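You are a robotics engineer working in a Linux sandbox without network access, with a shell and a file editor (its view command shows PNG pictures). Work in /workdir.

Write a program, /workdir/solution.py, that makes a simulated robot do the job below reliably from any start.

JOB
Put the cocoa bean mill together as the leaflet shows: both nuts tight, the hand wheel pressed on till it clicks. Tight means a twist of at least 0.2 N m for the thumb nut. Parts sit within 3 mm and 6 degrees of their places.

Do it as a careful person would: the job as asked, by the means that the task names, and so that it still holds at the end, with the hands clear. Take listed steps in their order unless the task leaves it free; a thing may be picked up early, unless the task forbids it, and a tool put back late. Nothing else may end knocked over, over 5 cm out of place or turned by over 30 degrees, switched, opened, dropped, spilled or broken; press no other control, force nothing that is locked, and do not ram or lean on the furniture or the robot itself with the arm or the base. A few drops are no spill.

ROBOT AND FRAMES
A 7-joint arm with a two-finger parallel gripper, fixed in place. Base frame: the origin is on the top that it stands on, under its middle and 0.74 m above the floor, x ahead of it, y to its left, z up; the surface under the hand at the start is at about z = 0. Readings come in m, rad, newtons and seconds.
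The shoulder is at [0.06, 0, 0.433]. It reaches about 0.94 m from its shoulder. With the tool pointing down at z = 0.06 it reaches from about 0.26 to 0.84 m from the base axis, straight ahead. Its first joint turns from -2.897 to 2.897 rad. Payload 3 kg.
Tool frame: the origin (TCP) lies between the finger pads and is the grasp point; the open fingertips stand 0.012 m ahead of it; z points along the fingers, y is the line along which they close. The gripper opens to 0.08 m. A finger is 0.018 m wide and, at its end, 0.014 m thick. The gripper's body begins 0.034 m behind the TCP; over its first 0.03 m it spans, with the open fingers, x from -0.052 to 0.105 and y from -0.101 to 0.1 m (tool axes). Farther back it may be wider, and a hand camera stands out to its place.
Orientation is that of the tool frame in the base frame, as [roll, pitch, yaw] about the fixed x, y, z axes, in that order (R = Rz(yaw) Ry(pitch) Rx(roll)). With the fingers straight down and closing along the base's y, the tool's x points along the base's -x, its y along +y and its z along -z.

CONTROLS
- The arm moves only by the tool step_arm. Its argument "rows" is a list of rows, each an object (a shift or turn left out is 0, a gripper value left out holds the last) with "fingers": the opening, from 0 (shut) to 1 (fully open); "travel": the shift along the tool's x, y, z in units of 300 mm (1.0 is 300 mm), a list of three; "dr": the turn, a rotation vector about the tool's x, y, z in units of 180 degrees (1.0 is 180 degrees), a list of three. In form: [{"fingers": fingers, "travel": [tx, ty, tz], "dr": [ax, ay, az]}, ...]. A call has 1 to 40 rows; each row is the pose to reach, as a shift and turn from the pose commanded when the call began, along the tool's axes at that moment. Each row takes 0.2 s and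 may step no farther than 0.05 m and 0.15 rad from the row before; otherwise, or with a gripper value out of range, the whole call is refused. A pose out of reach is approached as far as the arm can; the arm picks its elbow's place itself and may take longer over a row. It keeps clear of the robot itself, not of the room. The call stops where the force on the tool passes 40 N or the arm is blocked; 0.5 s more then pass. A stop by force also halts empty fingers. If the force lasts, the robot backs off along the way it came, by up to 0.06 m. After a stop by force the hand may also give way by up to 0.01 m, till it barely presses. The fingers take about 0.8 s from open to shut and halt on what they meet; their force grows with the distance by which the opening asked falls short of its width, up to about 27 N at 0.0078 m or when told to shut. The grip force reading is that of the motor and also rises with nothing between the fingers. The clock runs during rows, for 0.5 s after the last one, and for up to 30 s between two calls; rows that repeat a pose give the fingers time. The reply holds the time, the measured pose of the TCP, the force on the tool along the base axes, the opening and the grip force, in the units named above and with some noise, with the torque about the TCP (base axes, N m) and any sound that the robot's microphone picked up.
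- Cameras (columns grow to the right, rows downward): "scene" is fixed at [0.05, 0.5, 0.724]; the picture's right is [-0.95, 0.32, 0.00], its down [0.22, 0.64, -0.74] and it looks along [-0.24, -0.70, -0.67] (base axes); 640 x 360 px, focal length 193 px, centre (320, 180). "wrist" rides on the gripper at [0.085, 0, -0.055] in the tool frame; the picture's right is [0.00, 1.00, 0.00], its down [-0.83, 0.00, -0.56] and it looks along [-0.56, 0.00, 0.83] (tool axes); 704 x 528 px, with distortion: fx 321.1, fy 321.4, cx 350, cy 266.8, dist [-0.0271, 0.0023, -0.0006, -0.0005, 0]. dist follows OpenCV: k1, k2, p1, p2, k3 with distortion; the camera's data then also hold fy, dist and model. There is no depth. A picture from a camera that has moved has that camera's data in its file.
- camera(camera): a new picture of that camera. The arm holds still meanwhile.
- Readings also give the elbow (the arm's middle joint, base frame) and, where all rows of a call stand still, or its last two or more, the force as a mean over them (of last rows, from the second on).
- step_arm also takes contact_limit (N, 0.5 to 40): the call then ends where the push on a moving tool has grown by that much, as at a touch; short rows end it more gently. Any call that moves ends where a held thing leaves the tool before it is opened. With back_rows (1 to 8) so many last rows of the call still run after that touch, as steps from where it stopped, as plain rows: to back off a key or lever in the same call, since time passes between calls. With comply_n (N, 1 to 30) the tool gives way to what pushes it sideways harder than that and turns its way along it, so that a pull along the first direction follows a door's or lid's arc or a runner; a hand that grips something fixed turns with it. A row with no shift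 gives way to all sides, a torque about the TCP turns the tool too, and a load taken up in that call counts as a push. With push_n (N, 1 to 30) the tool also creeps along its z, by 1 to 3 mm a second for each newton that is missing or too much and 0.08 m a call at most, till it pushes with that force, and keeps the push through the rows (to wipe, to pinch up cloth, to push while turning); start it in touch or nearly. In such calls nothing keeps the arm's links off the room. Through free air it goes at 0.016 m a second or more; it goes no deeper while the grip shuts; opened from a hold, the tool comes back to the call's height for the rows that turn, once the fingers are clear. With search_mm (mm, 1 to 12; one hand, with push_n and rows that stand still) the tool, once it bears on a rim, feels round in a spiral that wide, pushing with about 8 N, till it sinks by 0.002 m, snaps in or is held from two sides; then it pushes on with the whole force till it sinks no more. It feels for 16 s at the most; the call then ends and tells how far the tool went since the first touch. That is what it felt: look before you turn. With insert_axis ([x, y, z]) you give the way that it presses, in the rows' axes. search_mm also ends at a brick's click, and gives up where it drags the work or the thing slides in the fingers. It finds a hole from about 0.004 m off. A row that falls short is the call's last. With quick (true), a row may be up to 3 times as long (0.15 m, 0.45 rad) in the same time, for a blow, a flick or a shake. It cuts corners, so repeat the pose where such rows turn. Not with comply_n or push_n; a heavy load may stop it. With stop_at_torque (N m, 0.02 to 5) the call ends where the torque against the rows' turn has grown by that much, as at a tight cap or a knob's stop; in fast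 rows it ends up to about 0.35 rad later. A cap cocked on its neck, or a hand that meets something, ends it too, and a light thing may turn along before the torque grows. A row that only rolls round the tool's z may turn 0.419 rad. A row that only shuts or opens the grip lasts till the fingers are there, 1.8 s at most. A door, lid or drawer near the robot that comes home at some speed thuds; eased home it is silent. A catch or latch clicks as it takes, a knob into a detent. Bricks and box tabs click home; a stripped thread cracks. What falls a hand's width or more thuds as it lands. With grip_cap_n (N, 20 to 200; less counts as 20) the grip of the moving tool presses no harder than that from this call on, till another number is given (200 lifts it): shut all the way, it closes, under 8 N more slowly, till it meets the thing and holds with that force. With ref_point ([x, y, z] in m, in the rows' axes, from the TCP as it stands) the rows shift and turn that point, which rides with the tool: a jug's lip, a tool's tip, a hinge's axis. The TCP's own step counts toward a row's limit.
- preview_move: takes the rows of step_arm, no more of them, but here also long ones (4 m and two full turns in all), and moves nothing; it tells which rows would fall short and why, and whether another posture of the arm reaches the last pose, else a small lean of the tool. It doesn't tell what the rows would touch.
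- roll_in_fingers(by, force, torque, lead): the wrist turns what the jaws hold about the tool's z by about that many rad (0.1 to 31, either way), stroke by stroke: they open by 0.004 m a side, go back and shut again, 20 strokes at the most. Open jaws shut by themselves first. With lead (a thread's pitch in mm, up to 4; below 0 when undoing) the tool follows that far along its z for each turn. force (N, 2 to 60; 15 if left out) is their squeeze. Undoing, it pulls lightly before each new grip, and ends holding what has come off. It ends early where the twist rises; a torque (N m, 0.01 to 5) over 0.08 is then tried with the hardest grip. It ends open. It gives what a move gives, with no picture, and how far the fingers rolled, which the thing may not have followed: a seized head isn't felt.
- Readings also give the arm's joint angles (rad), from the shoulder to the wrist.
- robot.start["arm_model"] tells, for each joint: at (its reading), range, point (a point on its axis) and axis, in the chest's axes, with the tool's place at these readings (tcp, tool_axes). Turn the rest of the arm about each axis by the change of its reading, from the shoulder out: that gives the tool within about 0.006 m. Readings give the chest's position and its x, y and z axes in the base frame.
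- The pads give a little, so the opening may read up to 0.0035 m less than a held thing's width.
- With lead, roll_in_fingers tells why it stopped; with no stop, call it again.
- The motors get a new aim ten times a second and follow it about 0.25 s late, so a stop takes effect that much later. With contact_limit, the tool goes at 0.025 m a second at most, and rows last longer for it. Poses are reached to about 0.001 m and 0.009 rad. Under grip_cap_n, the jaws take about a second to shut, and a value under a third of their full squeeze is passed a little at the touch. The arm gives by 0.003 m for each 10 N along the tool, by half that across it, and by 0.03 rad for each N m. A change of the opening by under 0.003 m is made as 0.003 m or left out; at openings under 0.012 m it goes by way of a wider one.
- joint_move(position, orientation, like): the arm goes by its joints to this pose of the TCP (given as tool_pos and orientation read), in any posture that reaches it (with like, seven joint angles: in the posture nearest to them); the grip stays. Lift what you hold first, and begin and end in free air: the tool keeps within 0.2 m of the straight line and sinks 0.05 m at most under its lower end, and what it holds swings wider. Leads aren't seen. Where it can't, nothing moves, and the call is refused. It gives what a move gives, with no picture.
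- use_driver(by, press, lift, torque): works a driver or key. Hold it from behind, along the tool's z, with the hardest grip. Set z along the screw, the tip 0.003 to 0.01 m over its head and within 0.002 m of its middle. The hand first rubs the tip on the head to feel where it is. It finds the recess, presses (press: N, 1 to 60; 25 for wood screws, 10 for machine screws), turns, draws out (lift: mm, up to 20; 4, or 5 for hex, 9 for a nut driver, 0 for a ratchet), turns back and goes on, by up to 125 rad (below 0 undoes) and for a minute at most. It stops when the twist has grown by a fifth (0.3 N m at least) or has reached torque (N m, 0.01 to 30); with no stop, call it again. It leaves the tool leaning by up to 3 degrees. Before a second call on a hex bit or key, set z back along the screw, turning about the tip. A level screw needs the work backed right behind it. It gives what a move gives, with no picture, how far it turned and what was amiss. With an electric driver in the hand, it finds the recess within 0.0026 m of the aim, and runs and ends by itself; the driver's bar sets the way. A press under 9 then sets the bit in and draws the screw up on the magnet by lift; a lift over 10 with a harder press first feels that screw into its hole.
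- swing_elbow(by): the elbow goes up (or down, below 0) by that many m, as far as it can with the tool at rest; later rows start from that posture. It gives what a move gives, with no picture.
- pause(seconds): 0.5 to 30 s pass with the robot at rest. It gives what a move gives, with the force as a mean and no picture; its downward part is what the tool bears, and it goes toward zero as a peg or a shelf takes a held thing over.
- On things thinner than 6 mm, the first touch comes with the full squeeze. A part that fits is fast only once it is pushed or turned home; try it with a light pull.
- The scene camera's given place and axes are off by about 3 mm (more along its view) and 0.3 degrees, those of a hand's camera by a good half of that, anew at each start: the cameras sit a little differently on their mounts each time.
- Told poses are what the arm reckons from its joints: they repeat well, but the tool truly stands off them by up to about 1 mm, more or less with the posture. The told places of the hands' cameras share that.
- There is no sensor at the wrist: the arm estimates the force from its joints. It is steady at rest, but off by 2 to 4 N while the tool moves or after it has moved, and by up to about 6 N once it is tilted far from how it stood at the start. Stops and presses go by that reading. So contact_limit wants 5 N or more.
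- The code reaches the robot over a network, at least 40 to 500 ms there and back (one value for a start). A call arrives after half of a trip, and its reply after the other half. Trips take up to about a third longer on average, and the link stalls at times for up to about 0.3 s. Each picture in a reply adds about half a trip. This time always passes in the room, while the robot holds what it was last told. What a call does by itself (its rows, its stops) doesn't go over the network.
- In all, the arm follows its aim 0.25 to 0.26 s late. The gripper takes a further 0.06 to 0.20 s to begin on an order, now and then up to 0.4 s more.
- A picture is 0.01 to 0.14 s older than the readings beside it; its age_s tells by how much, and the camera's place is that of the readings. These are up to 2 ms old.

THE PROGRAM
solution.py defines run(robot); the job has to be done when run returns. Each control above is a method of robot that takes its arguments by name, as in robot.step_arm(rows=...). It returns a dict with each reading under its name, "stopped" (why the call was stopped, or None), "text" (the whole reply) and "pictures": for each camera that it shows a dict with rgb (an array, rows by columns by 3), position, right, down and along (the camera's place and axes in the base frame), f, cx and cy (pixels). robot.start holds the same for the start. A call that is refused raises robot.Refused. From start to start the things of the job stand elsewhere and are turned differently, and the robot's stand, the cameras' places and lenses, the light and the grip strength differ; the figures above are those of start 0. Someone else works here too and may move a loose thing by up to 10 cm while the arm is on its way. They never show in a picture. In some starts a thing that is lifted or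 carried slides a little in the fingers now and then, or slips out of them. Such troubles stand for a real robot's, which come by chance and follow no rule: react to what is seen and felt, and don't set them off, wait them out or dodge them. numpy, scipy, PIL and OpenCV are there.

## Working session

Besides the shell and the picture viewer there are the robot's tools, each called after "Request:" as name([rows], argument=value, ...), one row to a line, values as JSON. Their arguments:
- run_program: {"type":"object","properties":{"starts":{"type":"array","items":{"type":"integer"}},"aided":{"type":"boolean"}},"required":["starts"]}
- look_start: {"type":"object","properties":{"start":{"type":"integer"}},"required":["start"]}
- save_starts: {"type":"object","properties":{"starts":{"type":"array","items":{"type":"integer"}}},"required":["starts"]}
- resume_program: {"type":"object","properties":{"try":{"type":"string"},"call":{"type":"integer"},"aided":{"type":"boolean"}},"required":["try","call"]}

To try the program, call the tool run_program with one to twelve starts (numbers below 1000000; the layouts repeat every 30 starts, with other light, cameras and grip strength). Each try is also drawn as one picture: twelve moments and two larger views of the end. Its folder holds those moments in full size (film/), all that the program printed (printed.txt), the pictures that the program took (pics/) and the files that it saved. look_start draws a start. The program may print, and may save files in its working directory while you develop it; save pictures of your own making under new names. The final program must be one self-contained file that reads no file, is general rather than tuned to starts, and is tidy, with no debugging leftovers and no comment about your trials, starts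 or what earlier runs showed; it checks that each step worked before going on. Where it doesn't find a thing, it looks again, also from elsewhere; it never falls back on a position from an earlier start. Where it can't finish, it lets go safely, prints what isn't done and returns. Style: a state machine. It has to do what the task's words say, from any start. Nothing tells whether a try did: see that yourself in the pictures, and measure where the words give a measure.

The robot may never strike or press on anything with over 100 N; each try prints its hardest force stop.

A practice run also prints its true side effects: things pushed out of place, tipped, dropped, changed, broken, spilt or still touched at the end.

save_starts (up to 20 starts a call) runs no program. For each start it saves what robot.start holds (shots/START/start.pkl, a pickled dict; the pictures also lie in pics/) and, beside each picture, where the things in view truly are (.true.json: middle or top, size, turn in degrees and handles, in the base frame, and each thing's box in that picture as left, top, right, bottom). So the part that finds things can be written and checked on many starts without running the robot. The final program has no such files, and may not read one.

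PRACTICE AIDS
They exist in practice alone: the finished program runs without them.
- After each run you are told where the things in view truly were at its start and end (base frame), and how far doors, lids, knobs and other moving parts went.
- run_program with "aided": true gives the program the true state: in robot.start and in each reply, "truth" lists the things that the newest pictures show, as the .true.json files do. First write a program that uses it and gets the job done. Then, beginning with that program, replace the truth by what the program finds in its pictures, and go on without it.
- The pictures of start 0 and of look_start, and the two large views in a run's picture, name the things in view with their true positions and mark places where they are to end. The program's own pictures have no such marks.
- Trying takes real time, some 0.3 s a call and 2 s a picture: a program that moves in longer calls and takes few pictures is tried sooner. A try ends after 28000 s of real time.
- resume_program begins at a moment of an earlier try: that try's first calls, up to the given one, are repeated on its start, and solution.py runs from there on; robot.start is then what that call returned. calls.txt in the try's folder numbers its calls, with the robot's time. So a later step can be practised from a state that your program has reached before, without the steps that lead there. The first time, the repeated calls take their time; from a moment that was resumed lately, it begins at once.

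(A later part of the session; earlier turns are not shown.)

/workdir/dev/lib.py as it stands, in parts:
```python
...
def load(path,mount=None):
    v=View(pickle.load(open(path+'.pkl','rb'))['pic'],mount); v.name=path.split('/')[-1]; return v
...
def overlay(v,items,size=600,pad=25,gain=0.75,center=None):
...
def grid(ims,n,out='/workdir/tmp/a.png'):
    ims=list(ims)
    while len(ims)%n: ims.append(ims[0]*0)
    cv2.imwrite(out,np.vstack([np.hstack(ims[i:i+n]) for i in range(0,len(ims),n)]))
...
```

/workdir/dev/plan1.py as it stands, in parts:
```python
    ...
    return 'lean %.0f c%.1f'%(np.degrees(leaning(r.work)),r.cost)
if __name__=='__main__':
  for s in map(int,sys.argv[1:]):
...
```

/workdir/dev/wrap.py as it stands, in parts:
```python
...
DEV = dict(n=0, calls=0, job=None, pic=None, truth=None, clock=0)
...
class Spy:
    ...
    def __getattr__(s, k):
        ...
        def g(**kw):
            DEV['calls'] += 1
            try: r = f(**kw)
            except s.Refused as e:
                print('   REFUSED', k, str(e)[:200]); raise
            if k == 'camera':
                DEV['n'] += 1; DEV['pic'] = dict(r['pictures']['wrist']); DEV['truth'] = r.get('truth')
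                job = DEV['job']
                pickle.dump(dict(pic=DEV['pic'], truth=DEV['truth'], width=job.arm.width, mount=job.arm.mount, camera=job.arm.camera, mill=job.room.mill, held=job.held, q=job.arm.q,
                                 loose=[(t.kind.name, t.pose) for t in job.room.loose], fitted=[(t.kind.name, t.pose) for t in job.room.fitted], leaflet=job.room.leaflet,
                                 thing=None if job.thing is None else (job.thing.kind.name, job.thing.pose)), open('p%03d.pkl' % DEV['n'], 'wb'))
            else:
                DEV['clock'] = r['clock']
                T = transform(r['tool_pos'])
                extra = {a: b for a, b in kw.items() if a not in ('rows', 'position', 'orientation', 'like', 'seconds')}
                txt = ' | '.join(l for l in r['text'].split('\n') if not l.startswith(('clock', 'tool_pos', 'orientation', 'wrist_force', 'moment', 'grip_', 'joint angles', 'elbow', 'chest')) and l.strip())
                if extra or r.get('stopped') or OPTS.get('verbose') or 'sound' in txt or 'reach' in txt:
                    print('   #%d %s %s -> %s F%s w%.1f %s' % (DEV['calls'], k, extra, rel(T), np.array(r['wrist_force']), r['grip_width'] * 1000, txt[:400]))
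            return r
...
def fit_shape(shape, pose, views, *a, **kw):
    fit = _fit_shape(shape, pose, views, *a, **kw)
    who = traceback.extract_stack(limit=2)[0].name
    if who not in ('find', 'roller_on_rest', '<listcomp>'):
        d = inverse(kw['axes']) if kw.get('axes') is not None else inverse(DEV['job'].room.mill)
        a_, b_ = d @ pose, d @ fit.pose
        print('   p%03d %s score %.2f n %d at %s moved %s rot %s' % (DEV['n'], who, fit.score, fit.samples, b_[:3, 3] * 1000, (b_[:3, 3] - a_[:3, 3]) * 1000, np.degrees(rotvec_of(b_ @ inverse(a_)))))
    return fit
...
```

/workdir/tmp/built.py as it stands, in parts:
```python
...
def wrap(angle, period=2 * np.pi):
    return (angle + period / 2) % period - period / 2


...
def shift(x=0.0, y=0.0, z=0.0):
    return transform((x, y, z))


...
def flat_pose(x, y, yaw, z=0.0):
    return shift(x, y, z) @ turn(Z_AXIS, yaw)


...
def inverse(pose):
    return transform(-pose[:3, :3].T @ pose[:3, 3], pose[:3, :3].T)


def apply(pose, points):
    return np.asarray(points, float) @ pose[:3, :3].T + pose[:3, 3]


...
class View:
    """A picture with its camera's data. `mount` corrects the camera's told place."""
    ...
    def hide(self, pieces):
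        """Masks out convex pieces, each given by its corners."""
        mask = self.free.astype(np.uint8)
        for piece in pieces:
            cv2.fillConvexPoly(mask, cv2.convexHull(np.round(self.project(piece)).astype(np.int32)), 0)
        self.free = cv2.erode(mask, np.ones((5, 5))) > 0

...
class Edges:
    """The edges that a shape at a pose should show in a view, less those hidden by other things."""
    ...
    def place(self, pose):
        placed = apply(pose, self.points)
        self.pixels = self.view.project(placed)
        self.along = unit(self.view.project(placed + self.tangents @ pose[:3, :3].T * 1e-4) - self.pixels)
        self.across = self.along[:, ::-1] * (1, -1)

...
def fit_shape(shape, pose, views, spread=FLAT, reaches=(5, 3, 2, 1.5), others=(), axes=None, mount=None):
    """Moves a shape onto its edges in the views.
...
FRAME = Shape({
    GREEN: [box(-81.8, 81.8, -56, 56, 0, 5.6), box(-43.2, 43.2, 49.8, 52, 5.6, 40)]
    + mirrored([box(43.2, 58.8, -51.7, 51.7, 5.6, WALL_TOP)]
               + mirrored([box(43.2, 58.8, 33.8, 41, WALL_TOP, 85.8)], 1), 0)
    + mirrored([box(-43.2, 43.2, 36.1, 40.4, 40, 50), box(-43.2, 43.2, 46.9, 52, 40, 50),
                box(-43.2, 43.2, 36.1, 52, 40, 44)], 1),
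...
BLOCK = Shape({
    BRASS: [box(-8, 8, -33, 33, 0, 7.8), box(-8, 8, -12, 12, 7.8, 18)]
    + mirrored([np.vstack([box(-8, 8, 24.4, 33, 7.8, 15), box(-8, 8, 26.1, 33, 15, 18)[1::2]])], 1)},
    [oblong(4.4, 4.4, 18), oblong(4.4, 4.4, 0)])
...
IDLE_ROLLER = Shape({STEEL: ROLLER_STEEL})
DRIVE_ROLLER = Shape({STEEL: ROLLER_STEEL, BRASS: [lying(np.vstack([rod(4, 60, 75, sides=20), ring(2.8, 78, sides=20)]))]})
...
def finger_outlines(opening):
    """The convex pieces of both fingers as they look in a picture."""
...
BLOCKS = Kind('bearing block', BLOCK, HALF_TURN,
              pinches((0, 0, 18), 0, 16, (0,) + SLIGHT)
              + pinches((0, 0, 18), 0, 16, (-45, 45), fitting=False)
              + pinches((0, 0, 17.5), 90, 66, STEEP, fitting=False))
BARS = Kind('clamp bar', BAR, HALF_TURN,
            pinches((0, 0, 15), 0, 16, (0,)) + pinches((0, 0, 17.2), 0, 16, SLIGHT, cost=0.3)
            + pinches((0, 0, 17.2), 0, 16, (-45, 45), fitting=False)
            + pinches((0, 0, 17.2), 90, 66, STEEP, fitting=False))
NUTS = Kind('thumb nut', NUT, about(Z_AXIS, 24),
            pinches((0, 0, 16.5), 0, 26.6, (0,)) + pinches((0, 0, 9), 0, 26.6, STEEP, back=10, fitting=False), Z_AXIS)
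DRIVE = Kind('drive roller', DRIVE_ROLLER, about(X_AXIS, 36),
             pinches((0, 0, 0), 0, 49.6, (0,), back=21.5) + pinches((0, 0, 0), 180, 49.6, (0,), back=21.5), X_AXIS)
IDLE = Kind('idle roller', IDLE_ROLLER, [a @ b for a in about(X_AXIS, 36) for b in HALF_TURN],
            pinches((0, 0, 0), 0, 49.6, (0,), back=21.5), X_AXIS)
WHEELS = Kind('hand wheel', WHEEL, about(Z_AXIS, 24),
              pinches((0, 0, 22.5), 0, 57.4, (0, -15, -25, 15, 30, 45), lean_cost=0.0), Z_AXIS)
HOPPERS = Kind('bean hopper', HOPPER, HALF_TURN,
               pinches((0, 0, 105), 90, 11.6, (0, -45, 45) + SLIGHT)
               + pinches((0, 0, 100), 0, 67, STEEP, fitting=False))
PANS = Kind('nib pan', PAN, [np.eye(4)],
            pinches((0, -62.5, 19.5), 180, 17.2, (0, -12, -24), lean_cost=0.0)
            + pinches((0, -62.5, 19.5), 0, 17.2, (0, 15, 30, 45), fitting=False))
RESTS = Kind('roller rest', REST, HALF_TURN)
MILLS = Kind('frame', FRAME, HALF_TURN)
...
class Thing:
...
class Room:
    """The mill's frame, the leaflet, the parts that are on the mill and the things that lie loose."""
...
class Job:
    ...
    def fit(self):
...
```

```bash
cd /workdir && head -215 runs/014_start12/printed.txt | cut -c1-170
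```

```text
[find_mill] left bearing block t=0 #0 real 0 
   #1 joint_move {} -> [  0.1 -61.4 420.9] F[-0.5 -1.3 -2. ] w80.1 
[find_leaflet] left bearing block t=2 #2 real 3 
[calibrate] left bearing block t=2 #2 real 3 
   #3 joint_move {} -> [ 42.3  42.3 159.5] F[ 0.8 -1.9 -0.8] w80.1 
   #4 pause {} -> [ 42.2  42.2 159.8] F[ 0.9 -2.  -0.9] w80.1 mean force: [0.83, -2.0, -0.94]
   #6 joint_move {} -> [-42.8  42.7 159.7] F[ 0.8 -1.2 -0.6] w80.1 
   #7 pause {} -> [-42.5  42.5 159.8] F[ 0.8 -1.  -0.6] w80.1 mean force: [0.78, -0.93, -0.68]
   #9 joint_move {} -> [-42.  -42.1 159.8] F[ 0.  -1.6 -0.4] w80.1 
   #10 pause {} -> [-42.  -42.1 159.8] F[ 0.2 -1.5 -0.4] w80.1 mean force: [0.13, -1.64, -0.52]
   #12 joint_move {} -> [ 42.2 -42.2 160.1] F[ 0.1 -1.6 -1.4] w80.1 
   #13 pause {} -> [ 42.2 -42.4 160.2] F[ 0.3 -1.8 -1.3] w80.1 mean force: [0.2, -1.8, -1.34]
   p005 calibrate score 0.57 n 7809 at [1.9 1.7 0. ] moved [1.9 1.7 0. ] rot [ 0.   0.  -0.1]
[survey] left bearing block t=18 #14 real 16 
   #15 joint_move {} -> [-299.8 -101.3  400.5] F[ 1.3 -1.7 -0.7] w80.1 
   #17 joint_move {} -> [   0.6 -101.   400.7] F[-1.  -1.1  0.2] w80.1 
   #19 joint_move {} -> [228.8 -30.2 399.2] F[ 0.1 -0.4 -0.3] w80.1 
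[choose] left bearing block t=29 #20 real 26 
[approach] left bearing block t=29 #20 real 27 
   #21 step_arm {} -> [228.7 -30.4 399.1] F[ 0.3 -0.5 -0.3] w28.0 mean force: [0.22, -0.6, -0.31] | joints allow a turn about the tool's z of: [0.873, -5.411]
   #22 joint_move {} -> [-84.6 111.9 143.1] F[-0.1  0.  -0.4] w28.0 
   #23 pause {} -> [-84.9 112.  143. ] F[-0.1 -0.4 -0.5] w28.0 mean force: [-0.14, -0.49, -0.45]
   p009 see_thing score 0.92 n 210 at [-84.9 110.4   0. ] moved [-0.2 -1.4  0. ] rot [0.  0.  0.2]
   #25 step_arm {} -> [-85.2 110.1  47.9] F[ 0.1 -0.7  0. ] w28.0 joints allow a turn about the tool's z of: [1.222, -6.283]
   #26 pause {} -> [-85.2 110.1  47.8] F[-0.3 -0.5 -0.4] w28.0 mean force: [-0.3, -0.5, -0.32]
   p010 see_thing score 0.83 n 310 at [-85.  110.2   0. ] moved [-0.1 -0.2  0. ] rot [0. 0. 0.]
[pick] left bearing block t=40 #27 real 34 
   #28 step_arm {} -> [-84.8 110.1  35.5] F[ 0.7 -1.1  0.3] w28.0 joints allow a turn about the tool's z of: [1.396, -6.283]
   #29 step_arm {'contact_limit': 8} -> [-85.3 110.2  18.3] F[ 0.2 -0.9 -0.4] w28.0 joints allow a turn about the tool's z of: [1.396, -6.283]
   #30 step_arm {} -> [-85.3 110.2  18.4] F[ 0.1 -1.  -0.4] w15.7 mean force: [0.13, -1.13, -0.28] | joints allow a turn about the tool's z of: [1.396, -6.283]
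   #31 step_arm {} -> [-85.4 110.3  38.3] F[ 1.2  0.5 -2.9] w15.7 joints allow a turn about the tool's z of: [1.396, -6.283]
   #32 step_arm {} -> [-86.  111.1 143.6] F[ 0.9 -0.6 -2. ] w15.7 joints allow a turn about the tool's z of: [1.222, -6.283]
   p011 see_held score 0.40 n 244 at [ 0.6  0.3 19.6] moved [0.7 0.3 1.2] rot [-0.1  4.7  0. ]
[carry] left bearing block t=47 #33 real 40 
   #34 joint_move {} -> [-51.9   1.7 184.2] F[ 1.1 -1.1 -1.4] w15.7 
   #35 joint_move {} -> [-50.9   0.8 145. ] F[-0.2 -0.9 -2.2] w15.7 
   #36 step_arm {} -> [-52.    0.4 141.3] F[ 1.4 -1.1 -2.2] w15.7 joints allow a turn about the tool's z of: [1.396, -5.934]
[fit] left bearing block t=52 #36 real 46 
   #37 step_arm {} -> [-50.7   1.1 141.8] F[ 1.6 -1.4 -1.4] w15.7 joints allow a turn about the tool's z of: [1.396, -5.934]
   #38 pause {} -> [-50.8   1.1 141.9] F[ 1.2 -1.4 -1.6] w15.7 mean force: [1.29, -1.58, -1.55]
   p012 see_held score 0.44 n 236 at [ 1.1  0.4 19.1] moved [ 0.5  0.1 -0.5] rot [-0.   0.5 -0. ]
   p012 see_mill score 0.57 n 1794 at [ 0.5 -0.1 -0.2] moved [ 0.5 -0.1 -0.2] rot [-0.1  0.1  0.1]
   #40 step_arm {} -> [-51.2   0.9 131.6] F[ 0.4 -1.7 -1.2] w15.7 joints allow a turn about the tool's z of: [1.396, -5.934]
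   #41 pause {} -> [-51.3   0.9 131.7] F[ 0.4 -1.6 -1.1] w15.7 mean force: [0.36, -1.7, -1.15]
   p013 see_held score 0.41 n 243 at [ 0.1  0.3 20.1] moved [-1.  -0.1  0.9] rot [ 0.1 -1.   0. ]
   p013 see_mill score 0.56 n 1855 at [0.1 0.2 0.1] moved [0.1 0.2 0.1] rot [-0.1  0.  -0. ]
   #43 step_arm {'contact_limit': 10} -> [-51.5   0.4  93.1] F[-0.6 -0.6 -1.1] w15.7 joints allow a turn about the tool's z of: [1.571, -5.934] | stopped in row 11: the f
[release] left bearing block t=59 #43 real 56 
   #44 step_arm {} -> [-51.5   0.4  93. ] F[-0.6 -0.5  0. ] w20.6 mean force: [-0.76, -0.61, -0.27] | joints allow a turn about the tool's z of: [1.571, -5.934]
   #45 step_arm {} -> [-52.2   0.5 128.7] F[ 1.3 -1.3 -0.7] w20.6 joints allow a turn about the tool's z of: [1.571, -5.934]
   #46 step_arm {} -> [-51.3   0.8 137.4] F[ 1.1 -0.9 -2.2] w20.6 joints allow a turn about the tool's z of: [1.571, -5.934]
[check] left bearing block t=62 #46 real 58 
   p014 check score 0.49 n 269 at [-51.9  -0.3  72.9] moved [-0.7  0.6 -0.1] rot [-0.6 -1.   2.7]
[choose] right bearing block t=62 #47 real 59 
[approach] right bearing block t=62 #47 real 59 
   #48 step_arm {} -> [-51.3   0.8 137.1] F[ 1.2 -0.9 -2. ] w27.6 mean force: [1.2, -0.99, -2.02] | joints allow a turn about the tool's z of: [1.571, -5.934]
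   #49 joint_move {} -> [-156.3    2.9  182.9] F[ 1.1 -0.5 -0.8] w27.6 
   #50 joint_move {} -> [-155.7    2.5  143.1] F[ 0.1 -0.7 -0.1] w27.6 
   #51 pause {} -> [-155.9    2.6  143.2] F[ 0.1 -0.8 -0.2] w27.6 mean force: [0.07, -0.8, -0.14]
   p015 see_thing score 0.81 n 213 at [-157.6    2.4   -0.2] moved [-1.9 -0.8 -0. ] rot [ 0.   0.  -0.3]
   #53 step_arm {} -> [-158.     2.3   47.3] F[ 0.1 -0.6 -0.9] w27.6 joints allow a turn about the tool's z of: [4.538, -6.283]
   #54 pause {} -> [-158.1    2.3   47.7] F[ 0.3 -0.5 -1. ] w27.6 mean force: [0.14, -0.42, -0.99]
   p016 see_thing score 0.63 n 305 at [-157.5    2.3   -0.2] moved [ 0.1 -0.   0. ] rot [ 0.   0.  -0.2]
[pick] right bearing block t=72 #55 real 65 
   #56 step_arm {} -> [-157.3    1.4   35. ] F[ 0.1 -1.   1.6] w27.6 joints allow a turn about the tool's z of: [3.142, -5.411]
   #57 step_arm {'contact_limit': 8} -> [-156.8    2.8   18.3] F[-0.3 -0.1  0.4] w27.6 joints allow a turn about the tool's z of: [3.142, -5.411]
   #58 step_arm {} -> [-156.8    2.8   18.3] F[ 0.3 -0.2  0.9] w15.7 mean force: [-0.24, -0.25, 0.44] | joints allow a turn about the tool's z of: [3.142, -5.411]
   #59 step_arm {} -> [-157.2    2.8   38.5] F[ 0.3 -1.4 -1.4] w15.7 joints allow a turn about the tool's z of: [3.142, -5.411]
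   #60 step_arm {} -> [-157.7    2.5  142.7] F[-0.2 -1.5 -2. ] w15.7 joints allow a turn about the tool's z of: [2.618, -4.887]
   p017 see_held score 0.71 n 248 at [ 0.6  0.4 18.2] moved [ 0.2  0.4 -0.3] rot [ 0.3 -0.   0.4]
[carry] right bearing block t=78 #61 real 72 
   #62 joint_move {} -> [ 50.6  -0.6 183.5] F[ 0.2 -0.4 -1.3] w15.7 
   #63 joint_move {} -> [ 50.2  -0.4 143.7] F[-0.1 -0.8 -0.7] w15.7 
   #64 step_arm {} -> [ 50.5  -0.7 140.2] F[-0.2 -0.8  0. ] w15.7 joints allow a turn about the tool's z of: [1.396, -5.76]
[fit] right bearing block t=82 #64 real 78 
   #65 step_arm {} -> [ 51.1  -0.5 140.3] F[ 0.5 -0.1  0.1] w15.7 joints allow a turn about the tool's z of: [1.396, -5.76]
   #66 pause {} -> [ 51.   -0.3 140.5] F[ 0.5 -0.5  0. ] w15.7 mean force: [0.38, -0.25, -0.04]
   p018 see_held score 0.75 n 248 at [ 0.5  0.4 18.2] moved [-0. -0.  0.] rot [ 0.1 -0.  -0. ]
   p018 see_mill score 0.55 n 1659 at [-0.5  0.4  0.1] moved [-0.5  0.4  0.1] rot [ 0.  -0.  -0.1]
   #68 step_arm {} -> [ 51.   -0.7 131. ] F[-0.5  0.  -1.4] w15.7 joints allow a turn about the tool's z of: [1.396, -5.76]
   #69 pause {} -> [ 50.9  -0.8 130.6] F[-0.2  0.  -1.5] w15.7 mean force: [-0.36, 0.0, -1.53]
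   p019 see_held score 0.78 n 248 at [ 0.5  0.4 18.2] moved [ 0. -0. -0.] rot [ 0.1 -0.  -0.1]
   p019 see_mill score 0.53 n 1708 at [ 0.1 -0.1  0.1] moved [ 0.1 -0.1  0.1] rot [ 0.  0. -0.]
   #71 step_arm {'contact_limit': 10} -> [51.1 -0.8 80.2] F[0.5 0.3 1. ] w15.7 joints allow a turn about the tool's z of: [1.396, -5.76]
[release] right bearing block t=90 #71 real 88 
   #72 step_arm {} -> [50.7 -0.9 78.6] F[ 0.3 -0.7 -0.9] w20.6 mean force: [0.39, -0.37, -0.22] | joints allow a turn about the tool's z of: [1.396, -5.76]
   #73 step_arm {} -> [ 50.5  -0.3 112.7] F[-1.3 -1.  -0.9] w20.6 joints allow a turn about the tool's z of: [1.396, -5.76]
   #74 step_arm {} -> [ 49.3  -0.9 137.4] F[ 0.1  0.1 -0.4] w20.6 joints allow a turn about the tool's z of: [1.396, -5.76]
[check] right bearing block t=93 #74 real 91 
   p020 check score 0.82 n 192 at [51.3  0.2 62.8] moved [-0.3  0.5  0.8] rot [0.8 0.2 0.3]
[choose] drive roller t=93 #75 real 91 
[approach] drive roller t=93 #75 real 92 
   #76 step_arm {} -> [ 49.6  -0.5 137.4] F[ 0.3 -0.1 -0.3] w61.9 mean force: [0.32, 0.13, -0.13] | joints allow a turn about the tool's z of: [1.396, -5.76]
   #77 joint_move {} -> [ 49.2  -0.3 177.9] F[-0.5 -0.6 -1.9] w61.9 
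   #78 joint_move {} -> [-331.9 -114.7  168. ] F[ 0.4  0.1 -0.6] w61.9 
   #79 pause {} -> [-332.4 -114.4  167.9] F[-0.5 -0.1 -0.4] w61.9 mean force: [-0.4, -0.18, -0.51]
   p021 see_thing score 0.58 n 245 at [-334.8 -105.5   26.2] moved [-0.2  2.   0. ] rot [ 0.   0.  -0.1]
   #81 step_arm {} -> [-332.  -112.9   75.5] F[0.4 0.1 0.3] w61.9 joints allow a turn about the tool's z of: [2.618, -4.712]
   #82 pause {} -> [-332.3 -112.8   76. ] F[0.5 0.  0.4] w61.9 mean force: [0.39, -0.01, 0.33]
   p022 see_thing score 0.70 n 378 at [-334.7 -105.7   26.2] moved [ 0.1 -0.2 -0. ] rot [-0.  -0.   0.2]
[pick] drive roller t=102 #83 real 98 
   #84 step_arm {} -> [-331.5 -111.7   64.2] F[-0.2 -1.1  0. ] w61.9 joints allow a turn about the tool's z of: [2.793, -4.712]
   #85 step_arm {'contact_limit': 8} -> [-331.8 -113.5   46.3] F[-0.5 -0.2 -0.9] w61.9 joints allow a turn about the tool's z of: [2.793, -4.712]
   #86 step_arm {} -> [-331.8 -113.5   46.4] F[-0.8 -0.4 -0.8] w49.7 mean force: [-0.71, -0.09, -0.79] | joints allow a turn about the tool's z of: [2.793, -4.712]
   #87 step_arm {} -> [-332.1 -113.2   66.7] F[ 0.8 -0.1 -5.2] w49.7 joints allow a turn about the tool's z of: [2.618, -4.712]
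   #88 step_arm {} -> [-332.3 -113.6  162.3] F[ 0.5 -0.2 -3.8] w49.7 joints allow a turn about the tool's z of: [1.92, -3.665]
   p023 see_held score 0.64 n 329 at [ 0.7  0.4 21.9] moved [-0.2  0.4  0.1] rot [ 0.1 -1.1 -0.1]
[carry] drive roller t=109 #89 real 105 
   #90 joint_move {} -> [ -0.9 -19.5 209.6] F[ 0.7  0.2 -5.6] w49.7 
   #91 joint_move {} -> [  0.2 -20.  170.6] F[ 0.5 -0.9 -4.3] w49.7 
   #92 step_arm {} -> [ -1.1 -19.3 119.3] F[ 0.2 -0.8 -5. ] w49.7 joints allow a turn about the tool's z of: [1.396, -5.76]
[fit] drive roller t=114 #92 real 110 
   #93 step_arm {} -> [ -0.7 -19.3 121.1] F[ 0.9 -0.7 -5. ] w49.7 joints allow a turn about the tool's z of: [1.396, -5.76]
   #94 pause {} -> [ -0.8 -19.3 121. ] F[ 0.9 -0.6 -5.1] w49.7 mean force: [0.89, -0.58, -5.07]
   p024 see_held score 0.57 n 324 at [-0.9  1.1 22.8] moved [-1.6  0.7  0.9] rot [-0.2 -3.6 -0.7]
   p024 see_mill score 0.40 n 1896 at [ 0.2 -0.   0.2] moved [ 0.2 -0.   0.2] rot [-0.  -0.   0.1]
   #96 step_arm {} -> [ -0.7 -18.1 112. ] F[ 0.2 -0.8 -4.3] w49.7 joints allow a turn about the tool's z of: [1.396, -5.76]
   #97 pause {} -> [ -0.6 -18.2 112.2] F[ 0.2 -0.5 -3.9] w49.7 mean force: [0.26, -0.53, -4.19]
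   p025 see_held score 0.56 n 321 at [-0.5  1.2 23.3] moved [0.4 0.1 0.5] rot [-0.3 -0.4  0.4]
   p025 see_mill score 0.36 n 1764 at [-0.   0.3 -0. ] moved [-0.   0.3 -0. ] rot [ 0. -0. -0.]
   #99 step_arm {'contact_limit': 10} -> [ -0.9 -19.6  96.7] F[ 2.7 -2.5 -5.1] w49.7 joints allow a turn about the tool's z of: [1.396, -5.76]
[release] drive roller t=120 #99 real 118 
   #100 step_arm {} -> [ -0.5 -18.4  96.7] F[ 0.3  0.1 -1.3] w54.9 mean force: [0.53, -0.49, -1.71] | joints allow a turn about the tool's z of: [1.396, -5.76]
   #101 step_arm {} -> [ -1.2 -18.2 132. ] F[-0.1 -0.9 -0.9] w54.9 joints allow a turn about the tool's z of: [1.396, -5.76]
   #102 step_arm {} -> [ -1.2 -18.5 137.4] F[ 0.4 -0.7 -0.4] w54.9 joints allow a turn about the tool's z of: [1.396, -5.76]
[check] drive roller t=124 #102 real 120 
   p026 check score 0.51 n 299 at [ -0.2 -21.1  71.4] moved [-0.3 -1.3 -2. ] rot [ 0.1 -2.3  1.9]
[choose] idle roller t=124 #103 real 121 
[approach] idle roller t=124 #103 real 121 
   #104 step_arm {} -> [ -1.1 -18.6 137.4] F[ 0.4 -0.7 -0.4] w54.9 mean force: [0.3, -0.62, -0.5] | joints allow a turn about the tool's z of: [1.396, -5.76]
   #105 joint_move {} -> [-354.1  -59.4  204. ] F[-0.6 -2.1 -0.9] w54.9 
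   #106 joint_move {} -> [-354.1  -59.6  163.8] F[ 0.3 -1.3  2.1] w54.9 
   #107 pause {} -> [-354.1  -59.6  164. ] F[ 0.4 -1.4  2. ] w54.9 mean force: [0.27, -1.41, 2.0]
   p027 see_thing score 0.57 n 225 at [-360.4  -44.5   26.6] moved [-0.2 -0.4 -0. ] rot [-0.  -0.   0.5]
   #109 step_arm {} -> [-353.8  -59.5   69.5] F[-0.5 -0.6  0.7] w54.9 joints allow a turn about the tool's z of: [2.618, -4.538]
   #110 pause {} -> [-353.9  -59.4   70. ] F[-0.5 -0.7  0.8] w54.9 mean force: [-0.42, -0.68, 0.65]
   p028 see_thing score 0.61 n 274 at [-360.   -44.3   26.6] moved [0.4 0.2 0. ] rot [-0. -0.  0.]
[pick] idle roller t=132 #111 real 128 
   #112 step_arm {} -> [-353.6  -60.    58.3] F[-0.5 -2.1  1.9] w54.9 joints allow a turn about the tool's z of: [2.618, -4.538]
   #113 step_arm {'contact_limit': 8} -> [-353.8  -59.5   40.5] F[-0.7 -0.8  0.4] w54.9 joints allow a turn about the tool's z of: [2.618, -4.538]
   #114 step_arm {} -> [-353.8  -59.5   40.6] F[-0.1 -0.7  0.5] w49.7 mean force: [-0.43, -1.09, 0.61] | joints allow a turn about the tool's z of: [2.618, -4.538]
   #115 step_arm {} -> [-353.9  -59.    60.6] F[ 1.2 -0.6 -4.2] w49.7 joints allow a turn about the tool's z of: [2.618, -4.538]
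   #116 step_arm {} -> [-354.7  -59.1  157. ] F[ 0.3 -1.2 -4.2] w49.7 joints allow a turn about the tool's z of: [2.094, -3.84]
   p029 see_held score 0.52 n 283 at [-0.7  0.2 21.5] moved [-0.6  0.2 -0.1] rot [-0.2 -1.8  0.5]
[carry] idle roller t=139 #117 real 134 
   #118 joint_move {} -> [-354.7  -58.8  197.2] F[-0.4 -0.2 -4.3] w49.7 
   #119 joint_move {} -> [ -0.6  18.4 211.8] F[ 0.3 -1.6 -5.5] w49.7 
   #120 joint_move {} -> [ -0.3  18.7 171.4] F[ 0.2 -0.2 -5.9] w49.7 
   #121 step_arm {} -> [ -0.7  17.9 120.4] F[ 0.1 -0.9 -4.7] w49.7 joints allow a turn about the tool's z of: [1.396, -5.76]
[fit] idle roller t=145 #121 real 141 
   #122 step_arm {} -> [ -0.   18.7 120.8] F[-0.4 -0.3 -4.7] w49.7 joints allow a turn about the tool's z of: [1.396, -5.76]
   #123 pause {} -> [ -0.1  18.6 120.4] F[ 0.3 -0.5 -4.8] w49.7 mean force: [0.05, -0.47, -4.83]
   p030 see_held score 0.63 n 281 at [-3.8  0.2 24.9] moved [-3.1 -0.1  3.4] rot [ 0.3 -1.9 -0.4]
   p030 see_mill score 0.35 n 1111 at [ 0.1 -0.5 -0.1] moved [ 0.1 -0.5 -0.1] rot [-0.1  0.   0.1]
   #125 step_arm {} -> [ -1.1  21.  114.9] F[ 0.9  0.2 -4.6] w49.7 joints allow a turn about the tool's z of: [1.396, -5.76]
   #126 pause {} -> [ -0.4  20.8 114.5] F[ 0.5  0.  -4.7] w49.7 mean force: [0.47, 0.08, -4.64]
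   p031 see_held score 0.62 n 278 at [-4.   0.3 25.1] moved [-0.2  0.1  0.2] rot [-0.1 -0.9 -0.1]
   p031 see_mill score 0.33 n 1113 at [-0.1 -0.2  0.3] moved [-0.1 -0.2  0.3] rot [-0. -0.  0.]
   #128 step_arm {'contact_limit': 10} -> [-0.  20.1 98.7] F[ 4.  -4.6 -2.5] w49.7 joints allow a turn about the tool's z of: [1.396, -5.934]
[release] idle roller t=151 #128 real 149 
   #129 step_arm {} -> [-0.  19.9 98.3] F[ 0.4 -0.7 -0.1] w54.9 mean force: [0.53, -1.04, -1.09] | joints allow a turn about the tool's z of: [1.396, -5.934]
   #130 step_arm {} -> [ -0.6  22.1 132.8] F[-1.4 -0.8 -1.6] w54.9 joints allow a turn about the tool's z of: [1.396, -5.76]
   #131 step_arm {} -> [ -0.7  21.9 137.6] F[ 0.1 -0.9 -1.5] w54.9 joints allow a turn about the tool's z of: [1.396, -5.76]
[check] idle roller t=155 #131 real 152 
   p032 check score 0.52 n 293 at [ 1.2 17.2 71.4] moved [ 0.8  0.3 -2. ] rot [-0.1 -0.1  1. ]
[choose] left clamp bar t=155 #132 real 152 
[approach] left clamp bar t=155 #132 real 153 
   #133 step_arm {} -> [ -0.7  21.9 137.3] F[ 0.2 -1.  -1.4] w27.6 mean force: [0.17, -0.89, -1.41] | joints allow a turn about the tool's z of: [1.396, -5.76]
   #134 joint_move {} -> [  62.7 -171.5  182.3] F[ 0.1 -0.6 -1.3] w27.6 
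   #135 joint_move {} -> [  62.9 -170.5  141.8] F[ 0.   0.  -0.9] w27.6 
   #136 pause {} -> [  62.7 -170.4  141.6] F[ 0.1  0.  -1. ] w27.6 mean force: [0.11, -0.06, -1.03]
   p033 see_thing score 0.93 n 120 at [  62.6 -170.6   -0.8] moved [-0.  -0.4 -0. ] rot [-0.  -0.   0.2]
   #138 step_arm {} -> [  63.2 -170.9   46.2] F[-0.1 -0.8 -1.1] w27.6 joints allow a turn about the tool's z of: [1.047, -6.109]
   #139 pause {} -> [  63.1 -170.7   46.1] F[-0.2 -1.1 -1.1] w27.6 mean force: [-0.26, -1.03, -1.06]
   p034 see_thing score 0.86 n 183 at [  62.8 -170.5   -0.8] moved [0.2 0.  0. ] rot [-0.  -0.   0.1]
[pick] left clamp bar t=163 #140 real 159 
   #141 step_arm {} -> [  62.2 -170.7   34.1] F[-1.  -0.1 -0.5] w27.6 joints allow a turn about the tool's z of: [1.047, -6.109]
   #142 step_arm {'contact_limit': 8} -> [  62.9 -170.5   16.4] F[-0.1 -1.6  0. ] w27.6 joints allow a turn about the tool's z of: [1.047, -6.109]
   #143 step_arm {} -> [  62.9 -170.5   16.5] F[-0.1 -1.6  0.3] w15.4 mean force: [-0.13, -1.54, 0.02] | joints allow a turn about the tool's z of: [1.047, -6.109]
   #144 step_arm {} -> [  62.8 -171.1   36.7] F[-1.3 -1.1 -0.5] w15.4 joints allow a turn about the tool's z of: [1.047, -6.109]
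   #145 step_arm {} -> [  62.5 -170.5  141.1] F[ 0.1 -1.2 -1.3] w15.4 joints allow a turn about the tool's z of: [0.873, -6.109]
   p035 see_held score 0.93 n 137 at [-4.1  0.5 17.9] moved [-1.1  0.5  0.9] rot [-0.1 -0.6  0.4]
[carry] left clamp bar t=170 #146 real 164 
   #147 joint_move {} -> [-51.8   1.2 183.4] F[ 0.2 -0.3 -2.2] w15.4 
   #148 joint_move {} -> [-51.    0.8 143.4] F[-0.6  0.1 -1.6] w15.4 
   #149 step_arm {} -> [-52.1   0.6 139.9] F[ 0.4 -1.1 -1.7] w15.4 joints allow a turn about the tool's z of: [1.396, -5.76]
[fit] left clamp bar t=173 #149 real 168 
   #150 step_arm {} -> [-51.4   1.5 140.4] F[ 1.4 -0.5 -1.8] w15.4 joints allow a turn about the tool's z of: [1.396, -5.76]
   #151 pause {} -> [-51.2   1.2 140.5] F[ 1.4 -0.6 -1.6] w15.4 mean force: [1.43, -0.7, -1.71]
   p036 see_held score 0.88 n 137 at [-4.   0.5 17.9] moved [ 0.1  0.  -0. ] rot [-0.1 -0.2  0. ]
   p036 see_mill score 0.45 n 1138 at [-0.1  0.2 -0.3] moved [-0.1  0.2 -0.3] rot [ 0.   0.  -0.1]
   #153 step_arm {} -> [-51.1  -0.2 131.6] F[-0.9 -1.  -0.4] w15.4 joints allow a turn about the tool's z of: [1.396, -5.76]
   #154 pause {} -> [-51.4  -0.  131.6] F[-0.8 -1.2 -0.4] w15.4 mean force: [-0.91, -1.09, -0.37]
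   p037 see_held score 0.76 n 137 at [-4.   0.5 17.9] moved [ 0.  -0.   0.1] rot [ 0.  -0.1 -0. ]
   p037 see_mill score 0.43 n 1185 at [-0.2 -0.1 -0.1] moved [-0.2 -0.1 -0.1] rot [ 0.   0.  -0.1]
   #156 step_arm {'contact_limit': 10} -> [-50.5   0.7  97.5] F[ 0.  -1.4  2.2] w15.4 joints allow a turn about the tool's z of: [1.571, -5.76]
[release] left clamp bar t=180 #156 real 175 
   #157 step_arm {} -> [-50.5   0.7  97.4] F[-1.2 -0.6 -0.4] w21.3 mean force: [-1.11, -0.64, -0.32] | joints allow a turn about the tool's z of: [1.571, -5.76]
   #158 step_arm {} -> [-51.    0.9 130.9] F[-0.3 -0.6 -1.3] w21.3 joints allow a turn about the tool's z of: [1.396, -5.76]
   #159 step_arm {} -> [-51.3   1.  139.3] F[ 0.1 -1.6 -0.9] w21.3 joints allow a turn about the tool's z of: [1.396, -5.76]
[check] left clamp bar t=184 #159 real 178 
   p038 check score 0.83 n 147 at [-50.7   0.3  79.4] moved [-0.6  0.3  0.3] rot [-0.3  0.1 -0.2]
[choose] right clamp bar t=184 #160 real 179 
[survey] right clamp bar t=184 #160 real 179 the hand cannot get at the part
   #161 joint_move {} -> [-250.5 -152.5  401.4] F[-1.  -1.  -0.6] w21.3 
   #163 joint_move {} -> [  50.2 -152.1  400.5] F[-0.8 -1.3  0.1] w21.3 
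   #165 joint_move {} -> [278.7 -80.9 399.7] F[ 0.  -0.9 -0.7] w21.3 
[choose] right clamp bar t=191 #166 real 188 
[survey] right clamp bar t=191 #166 real 188 the hand cannot get at the part
   #167 joint_move {} -> [-200.8 -202.1  401.1] F[-0.5 -1.9 -0.7] w21.3 
   #169 joint_move {} -> [ 100.  -201.6  400.6] F[-0.2 -1.8  0.1] w21.3 
   #171 joint_move {} -> [299.7 -79.7 388.3] F[-0.4 -2.2 -1. ] w21.3 
[choose] right clamp bar t=204 #172 real 200 
[survey] right clamp bar t=204 #172 real 200 the hand cannot get at the part
   #173 joint_move {} -> [-300.5 -102.2  400.9] F[ 0.7 -0.7  0.4] w21.3 
```

View /workdir/runs/014_start12/film.png

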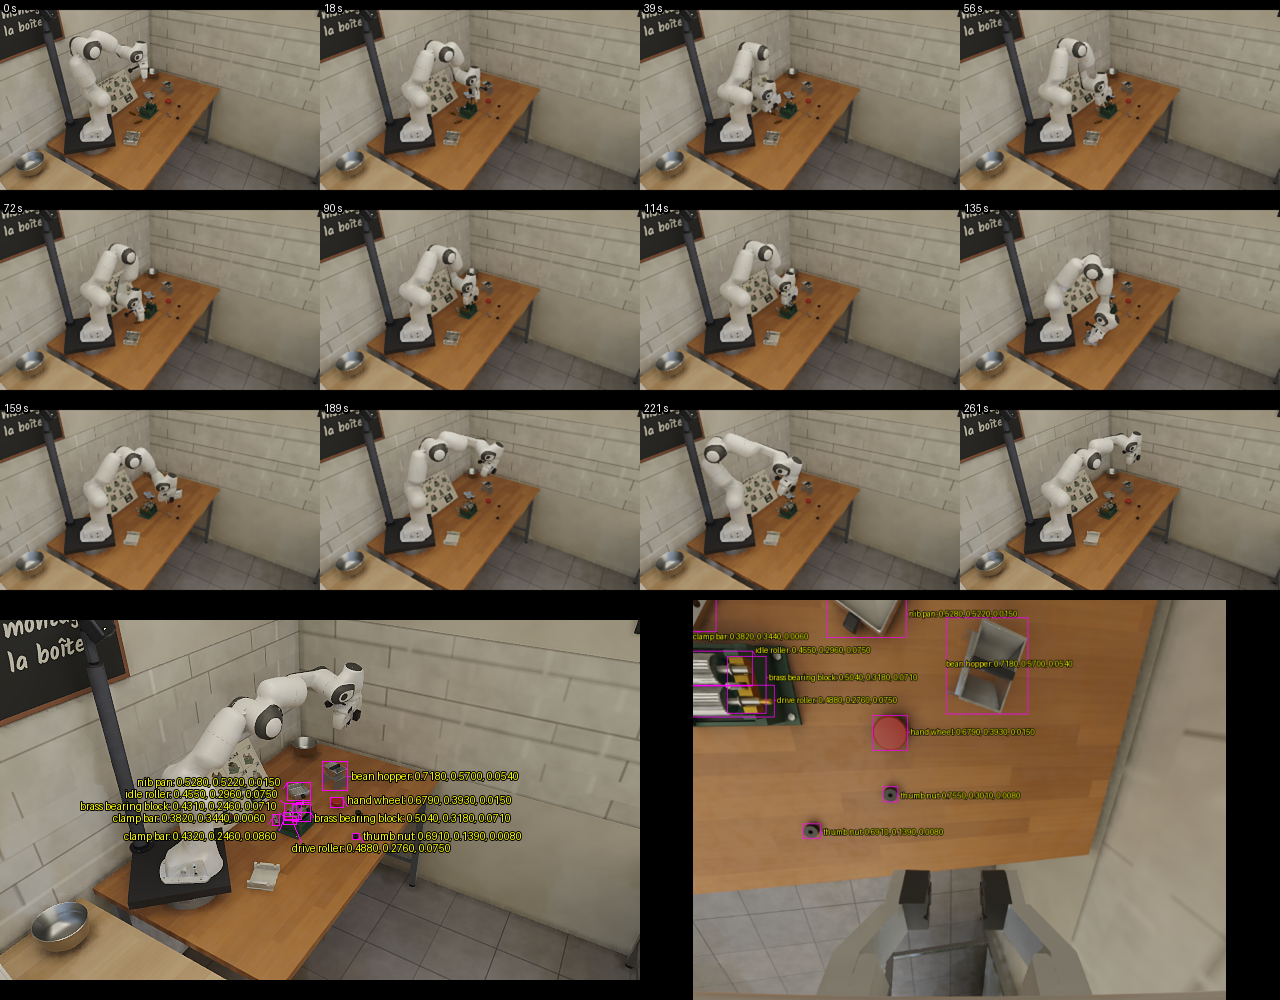

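```bash
cd /workdir && export OMP_NUM_THREADS=1 OPENBLAS_NUM_THREADS=1; cat > dev/show.py <<'EOF'
from lib import *
KINDS={k.name:k for k in (BLOCKS,BARS,NUTS,DRIVE,IDLE,WHEELS,HOPPERS,PANS,RESTS,MILLS)}
def rd(tag):
    return sorted(glob.glob('/workdir/runs/'+(tag if 'start' in tag else '*_start'+tag)))[-1]+'/'
def pic(tag,n):
    D=pickle.load(open(rd(tag)+'p%03d.pkl'%n,'rb')); v=View(D['pic'],D['mount']); v.tool=v.told@inverse(D['camera'])
    v.hide([apply(v.tool,p) for p in finger_outlines(D['width'])]); v.D=D; v.name='%s p%d'%(tag,n); return v
def room_of(v):
    R=Room(); R.mill=v.D['mill']; R.leaflet=v.D['leaflet']; R.loose=[Thing(KINDS[n],p) for n,p in v.D['loose']]; R.fitted=[Thing(KINDS[n],p) for n,p in v.D['fitted']]; return R
def fits(tag):
    f=rd(tag)+'fits.pkl'; out=[]
    if os.path.exists(f):
        with open(f,'rb') as h:
            while True:
                try: out.append(pickle.load(h))
                except EOFError: break
    return out
if __name__=='__main__':
    ims=[]; full='-f' in sys.argv; raw='-r' in sys.argv; size=400
    for a in [a for a in sys.argv[1:] if not a.startswith('-')]:
        tag,ns=a.split(':')
        for n in map(int,ns.split(',')):
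            v=pic(tag,n); F=[(KINDS[k].shape,p) for i,k,p,w in fits(tag) if i==n]
            if not F and v.D['thing']:
                k=KINDS[v.D['thing'][0]]; F=[(k.shape,v.tool@v.D['held'] if v.D['held'] is not None else v.D['thing'][1])]
            if full:
                im=np.ascontiguousarray(v.rgb[...,::-1]).copy()
                for sh,T in ([] if raw else F):
                    e=Edges(sh,T,v,[o for o in F if o[0] is not sh],step=3); e.place(T)
                    for p in e.pixels: cv2.circle(im,(int(p[0]*16),int(p[1]*16)),10,(255,0,255),-1,cv2.LINE_AA,4)
                cv2.putText(im,v.name,(3,14),0,0.5,(0,255,255),1); ims.append(im)
            else: ims.append(overlay(v,F,size=size,pad=40))
    grid(ims,min(len(ims),2 if full else 4))
EOF
python3 - <<'EOF'
p='/workdir/dev/wrap.py'; s=open(p).read()
s=s.replace("""        d = inverse(kw['axes'])""","""        name = [k.name for k in (BLOCKS,BARS,NUTS,DRIVE,IDLE,WHEELS,HOPPERS,PANS,RESTS,MILLS) if k.shape is shape][0]
        pickle.dump((DEV['n'], name, fit.pose, who), open('fits.pkl', 'ab'))
        d = inverse(kw['axes'])""")
s=s.replace("'elbow', 'chest'))","'elbow', 'chest', 'mean force', 'joints allow'))")
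open(p,'w').write(s)
EOF
python3 dev/show.py 12:12,13,19,25 -f
```

```text
(no output)
```

View /workdir/tmp/a.png

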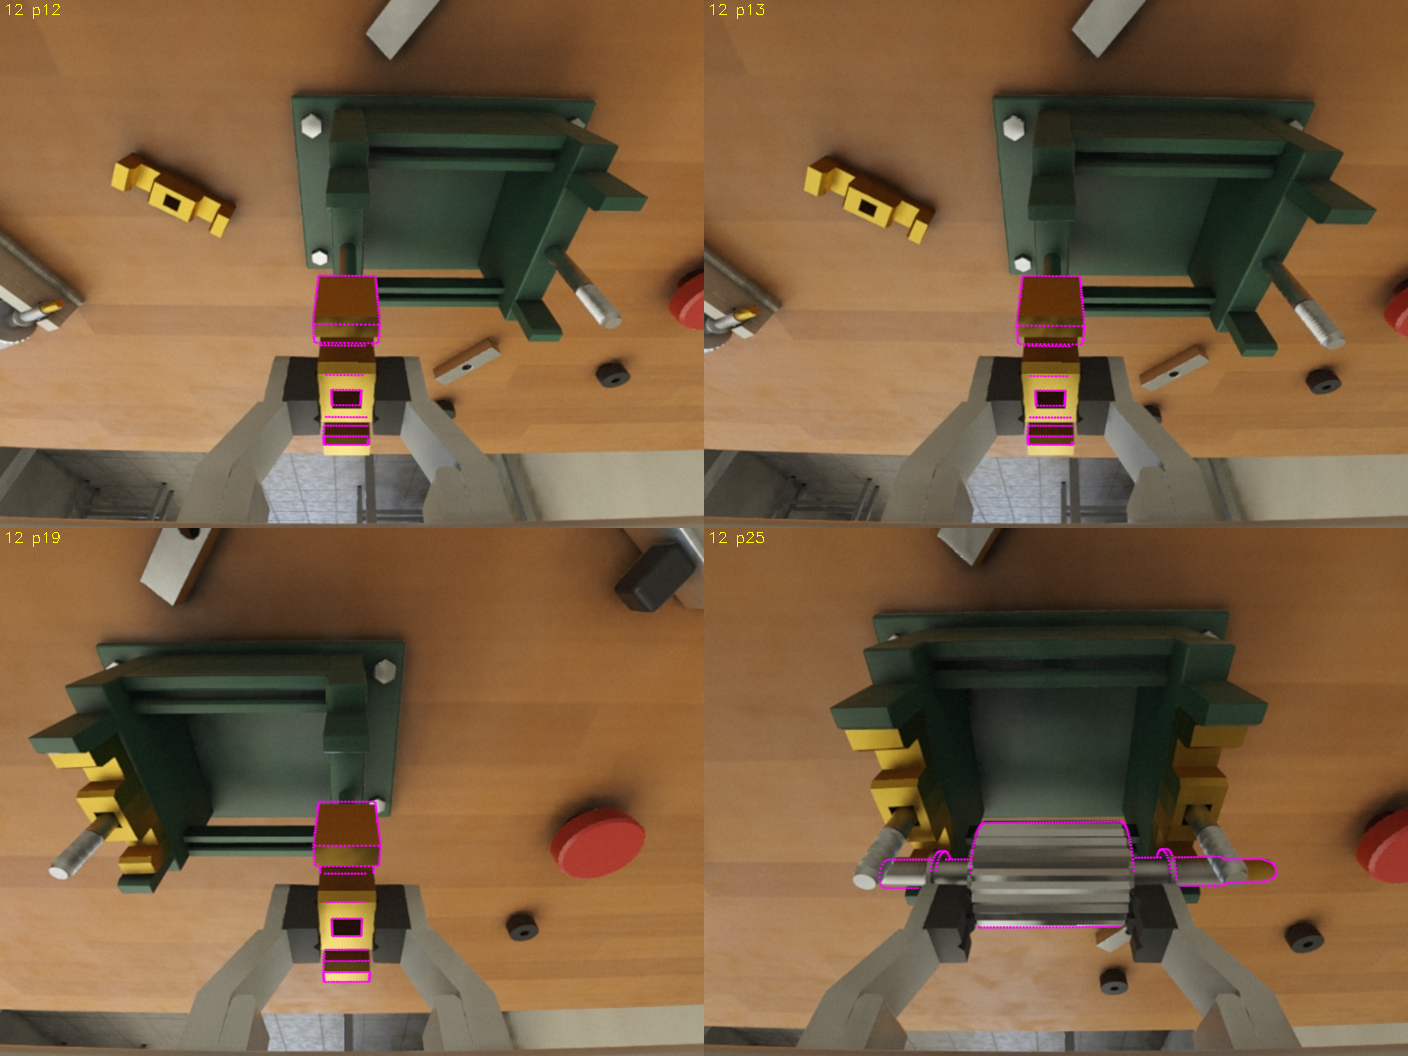

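```bash
cd /workdir && export OMP_NUM_THREADS=1 OPENBLAS_NUM_THREADS=1; cat > dev/t3.py <<'EOF'
from show import *
ims=[]
for n in (26,32):
    v=pic('12',n); M=v.D['mill']
    f=fit_shape(FRAME,M,[v],(0.001, 0.001, 0.0006, 0.002, 0.002, 0.003),(5,3,2,1.5),[(KINDS[k].shape,p) for k,p in v.D['fitted']]); M=f.pose
    items=[(DRIVE_ROLLER,M@shift(0,-0.0183,0.0746))]+([(IDLE_ROLLER,M@shift(0,0.0183,0.0746))] if n>30 else [])+[(BLOCK,M@flat_pose(x,0,0,0.0618)) for x in (-.051,.051)]+[(FRAME,M)]
    ims.append(overlay(v,items,size=800,pad=5))
grid(ims,2)
EOF
python3 dev/t3.py
```

```text
(no output)
```

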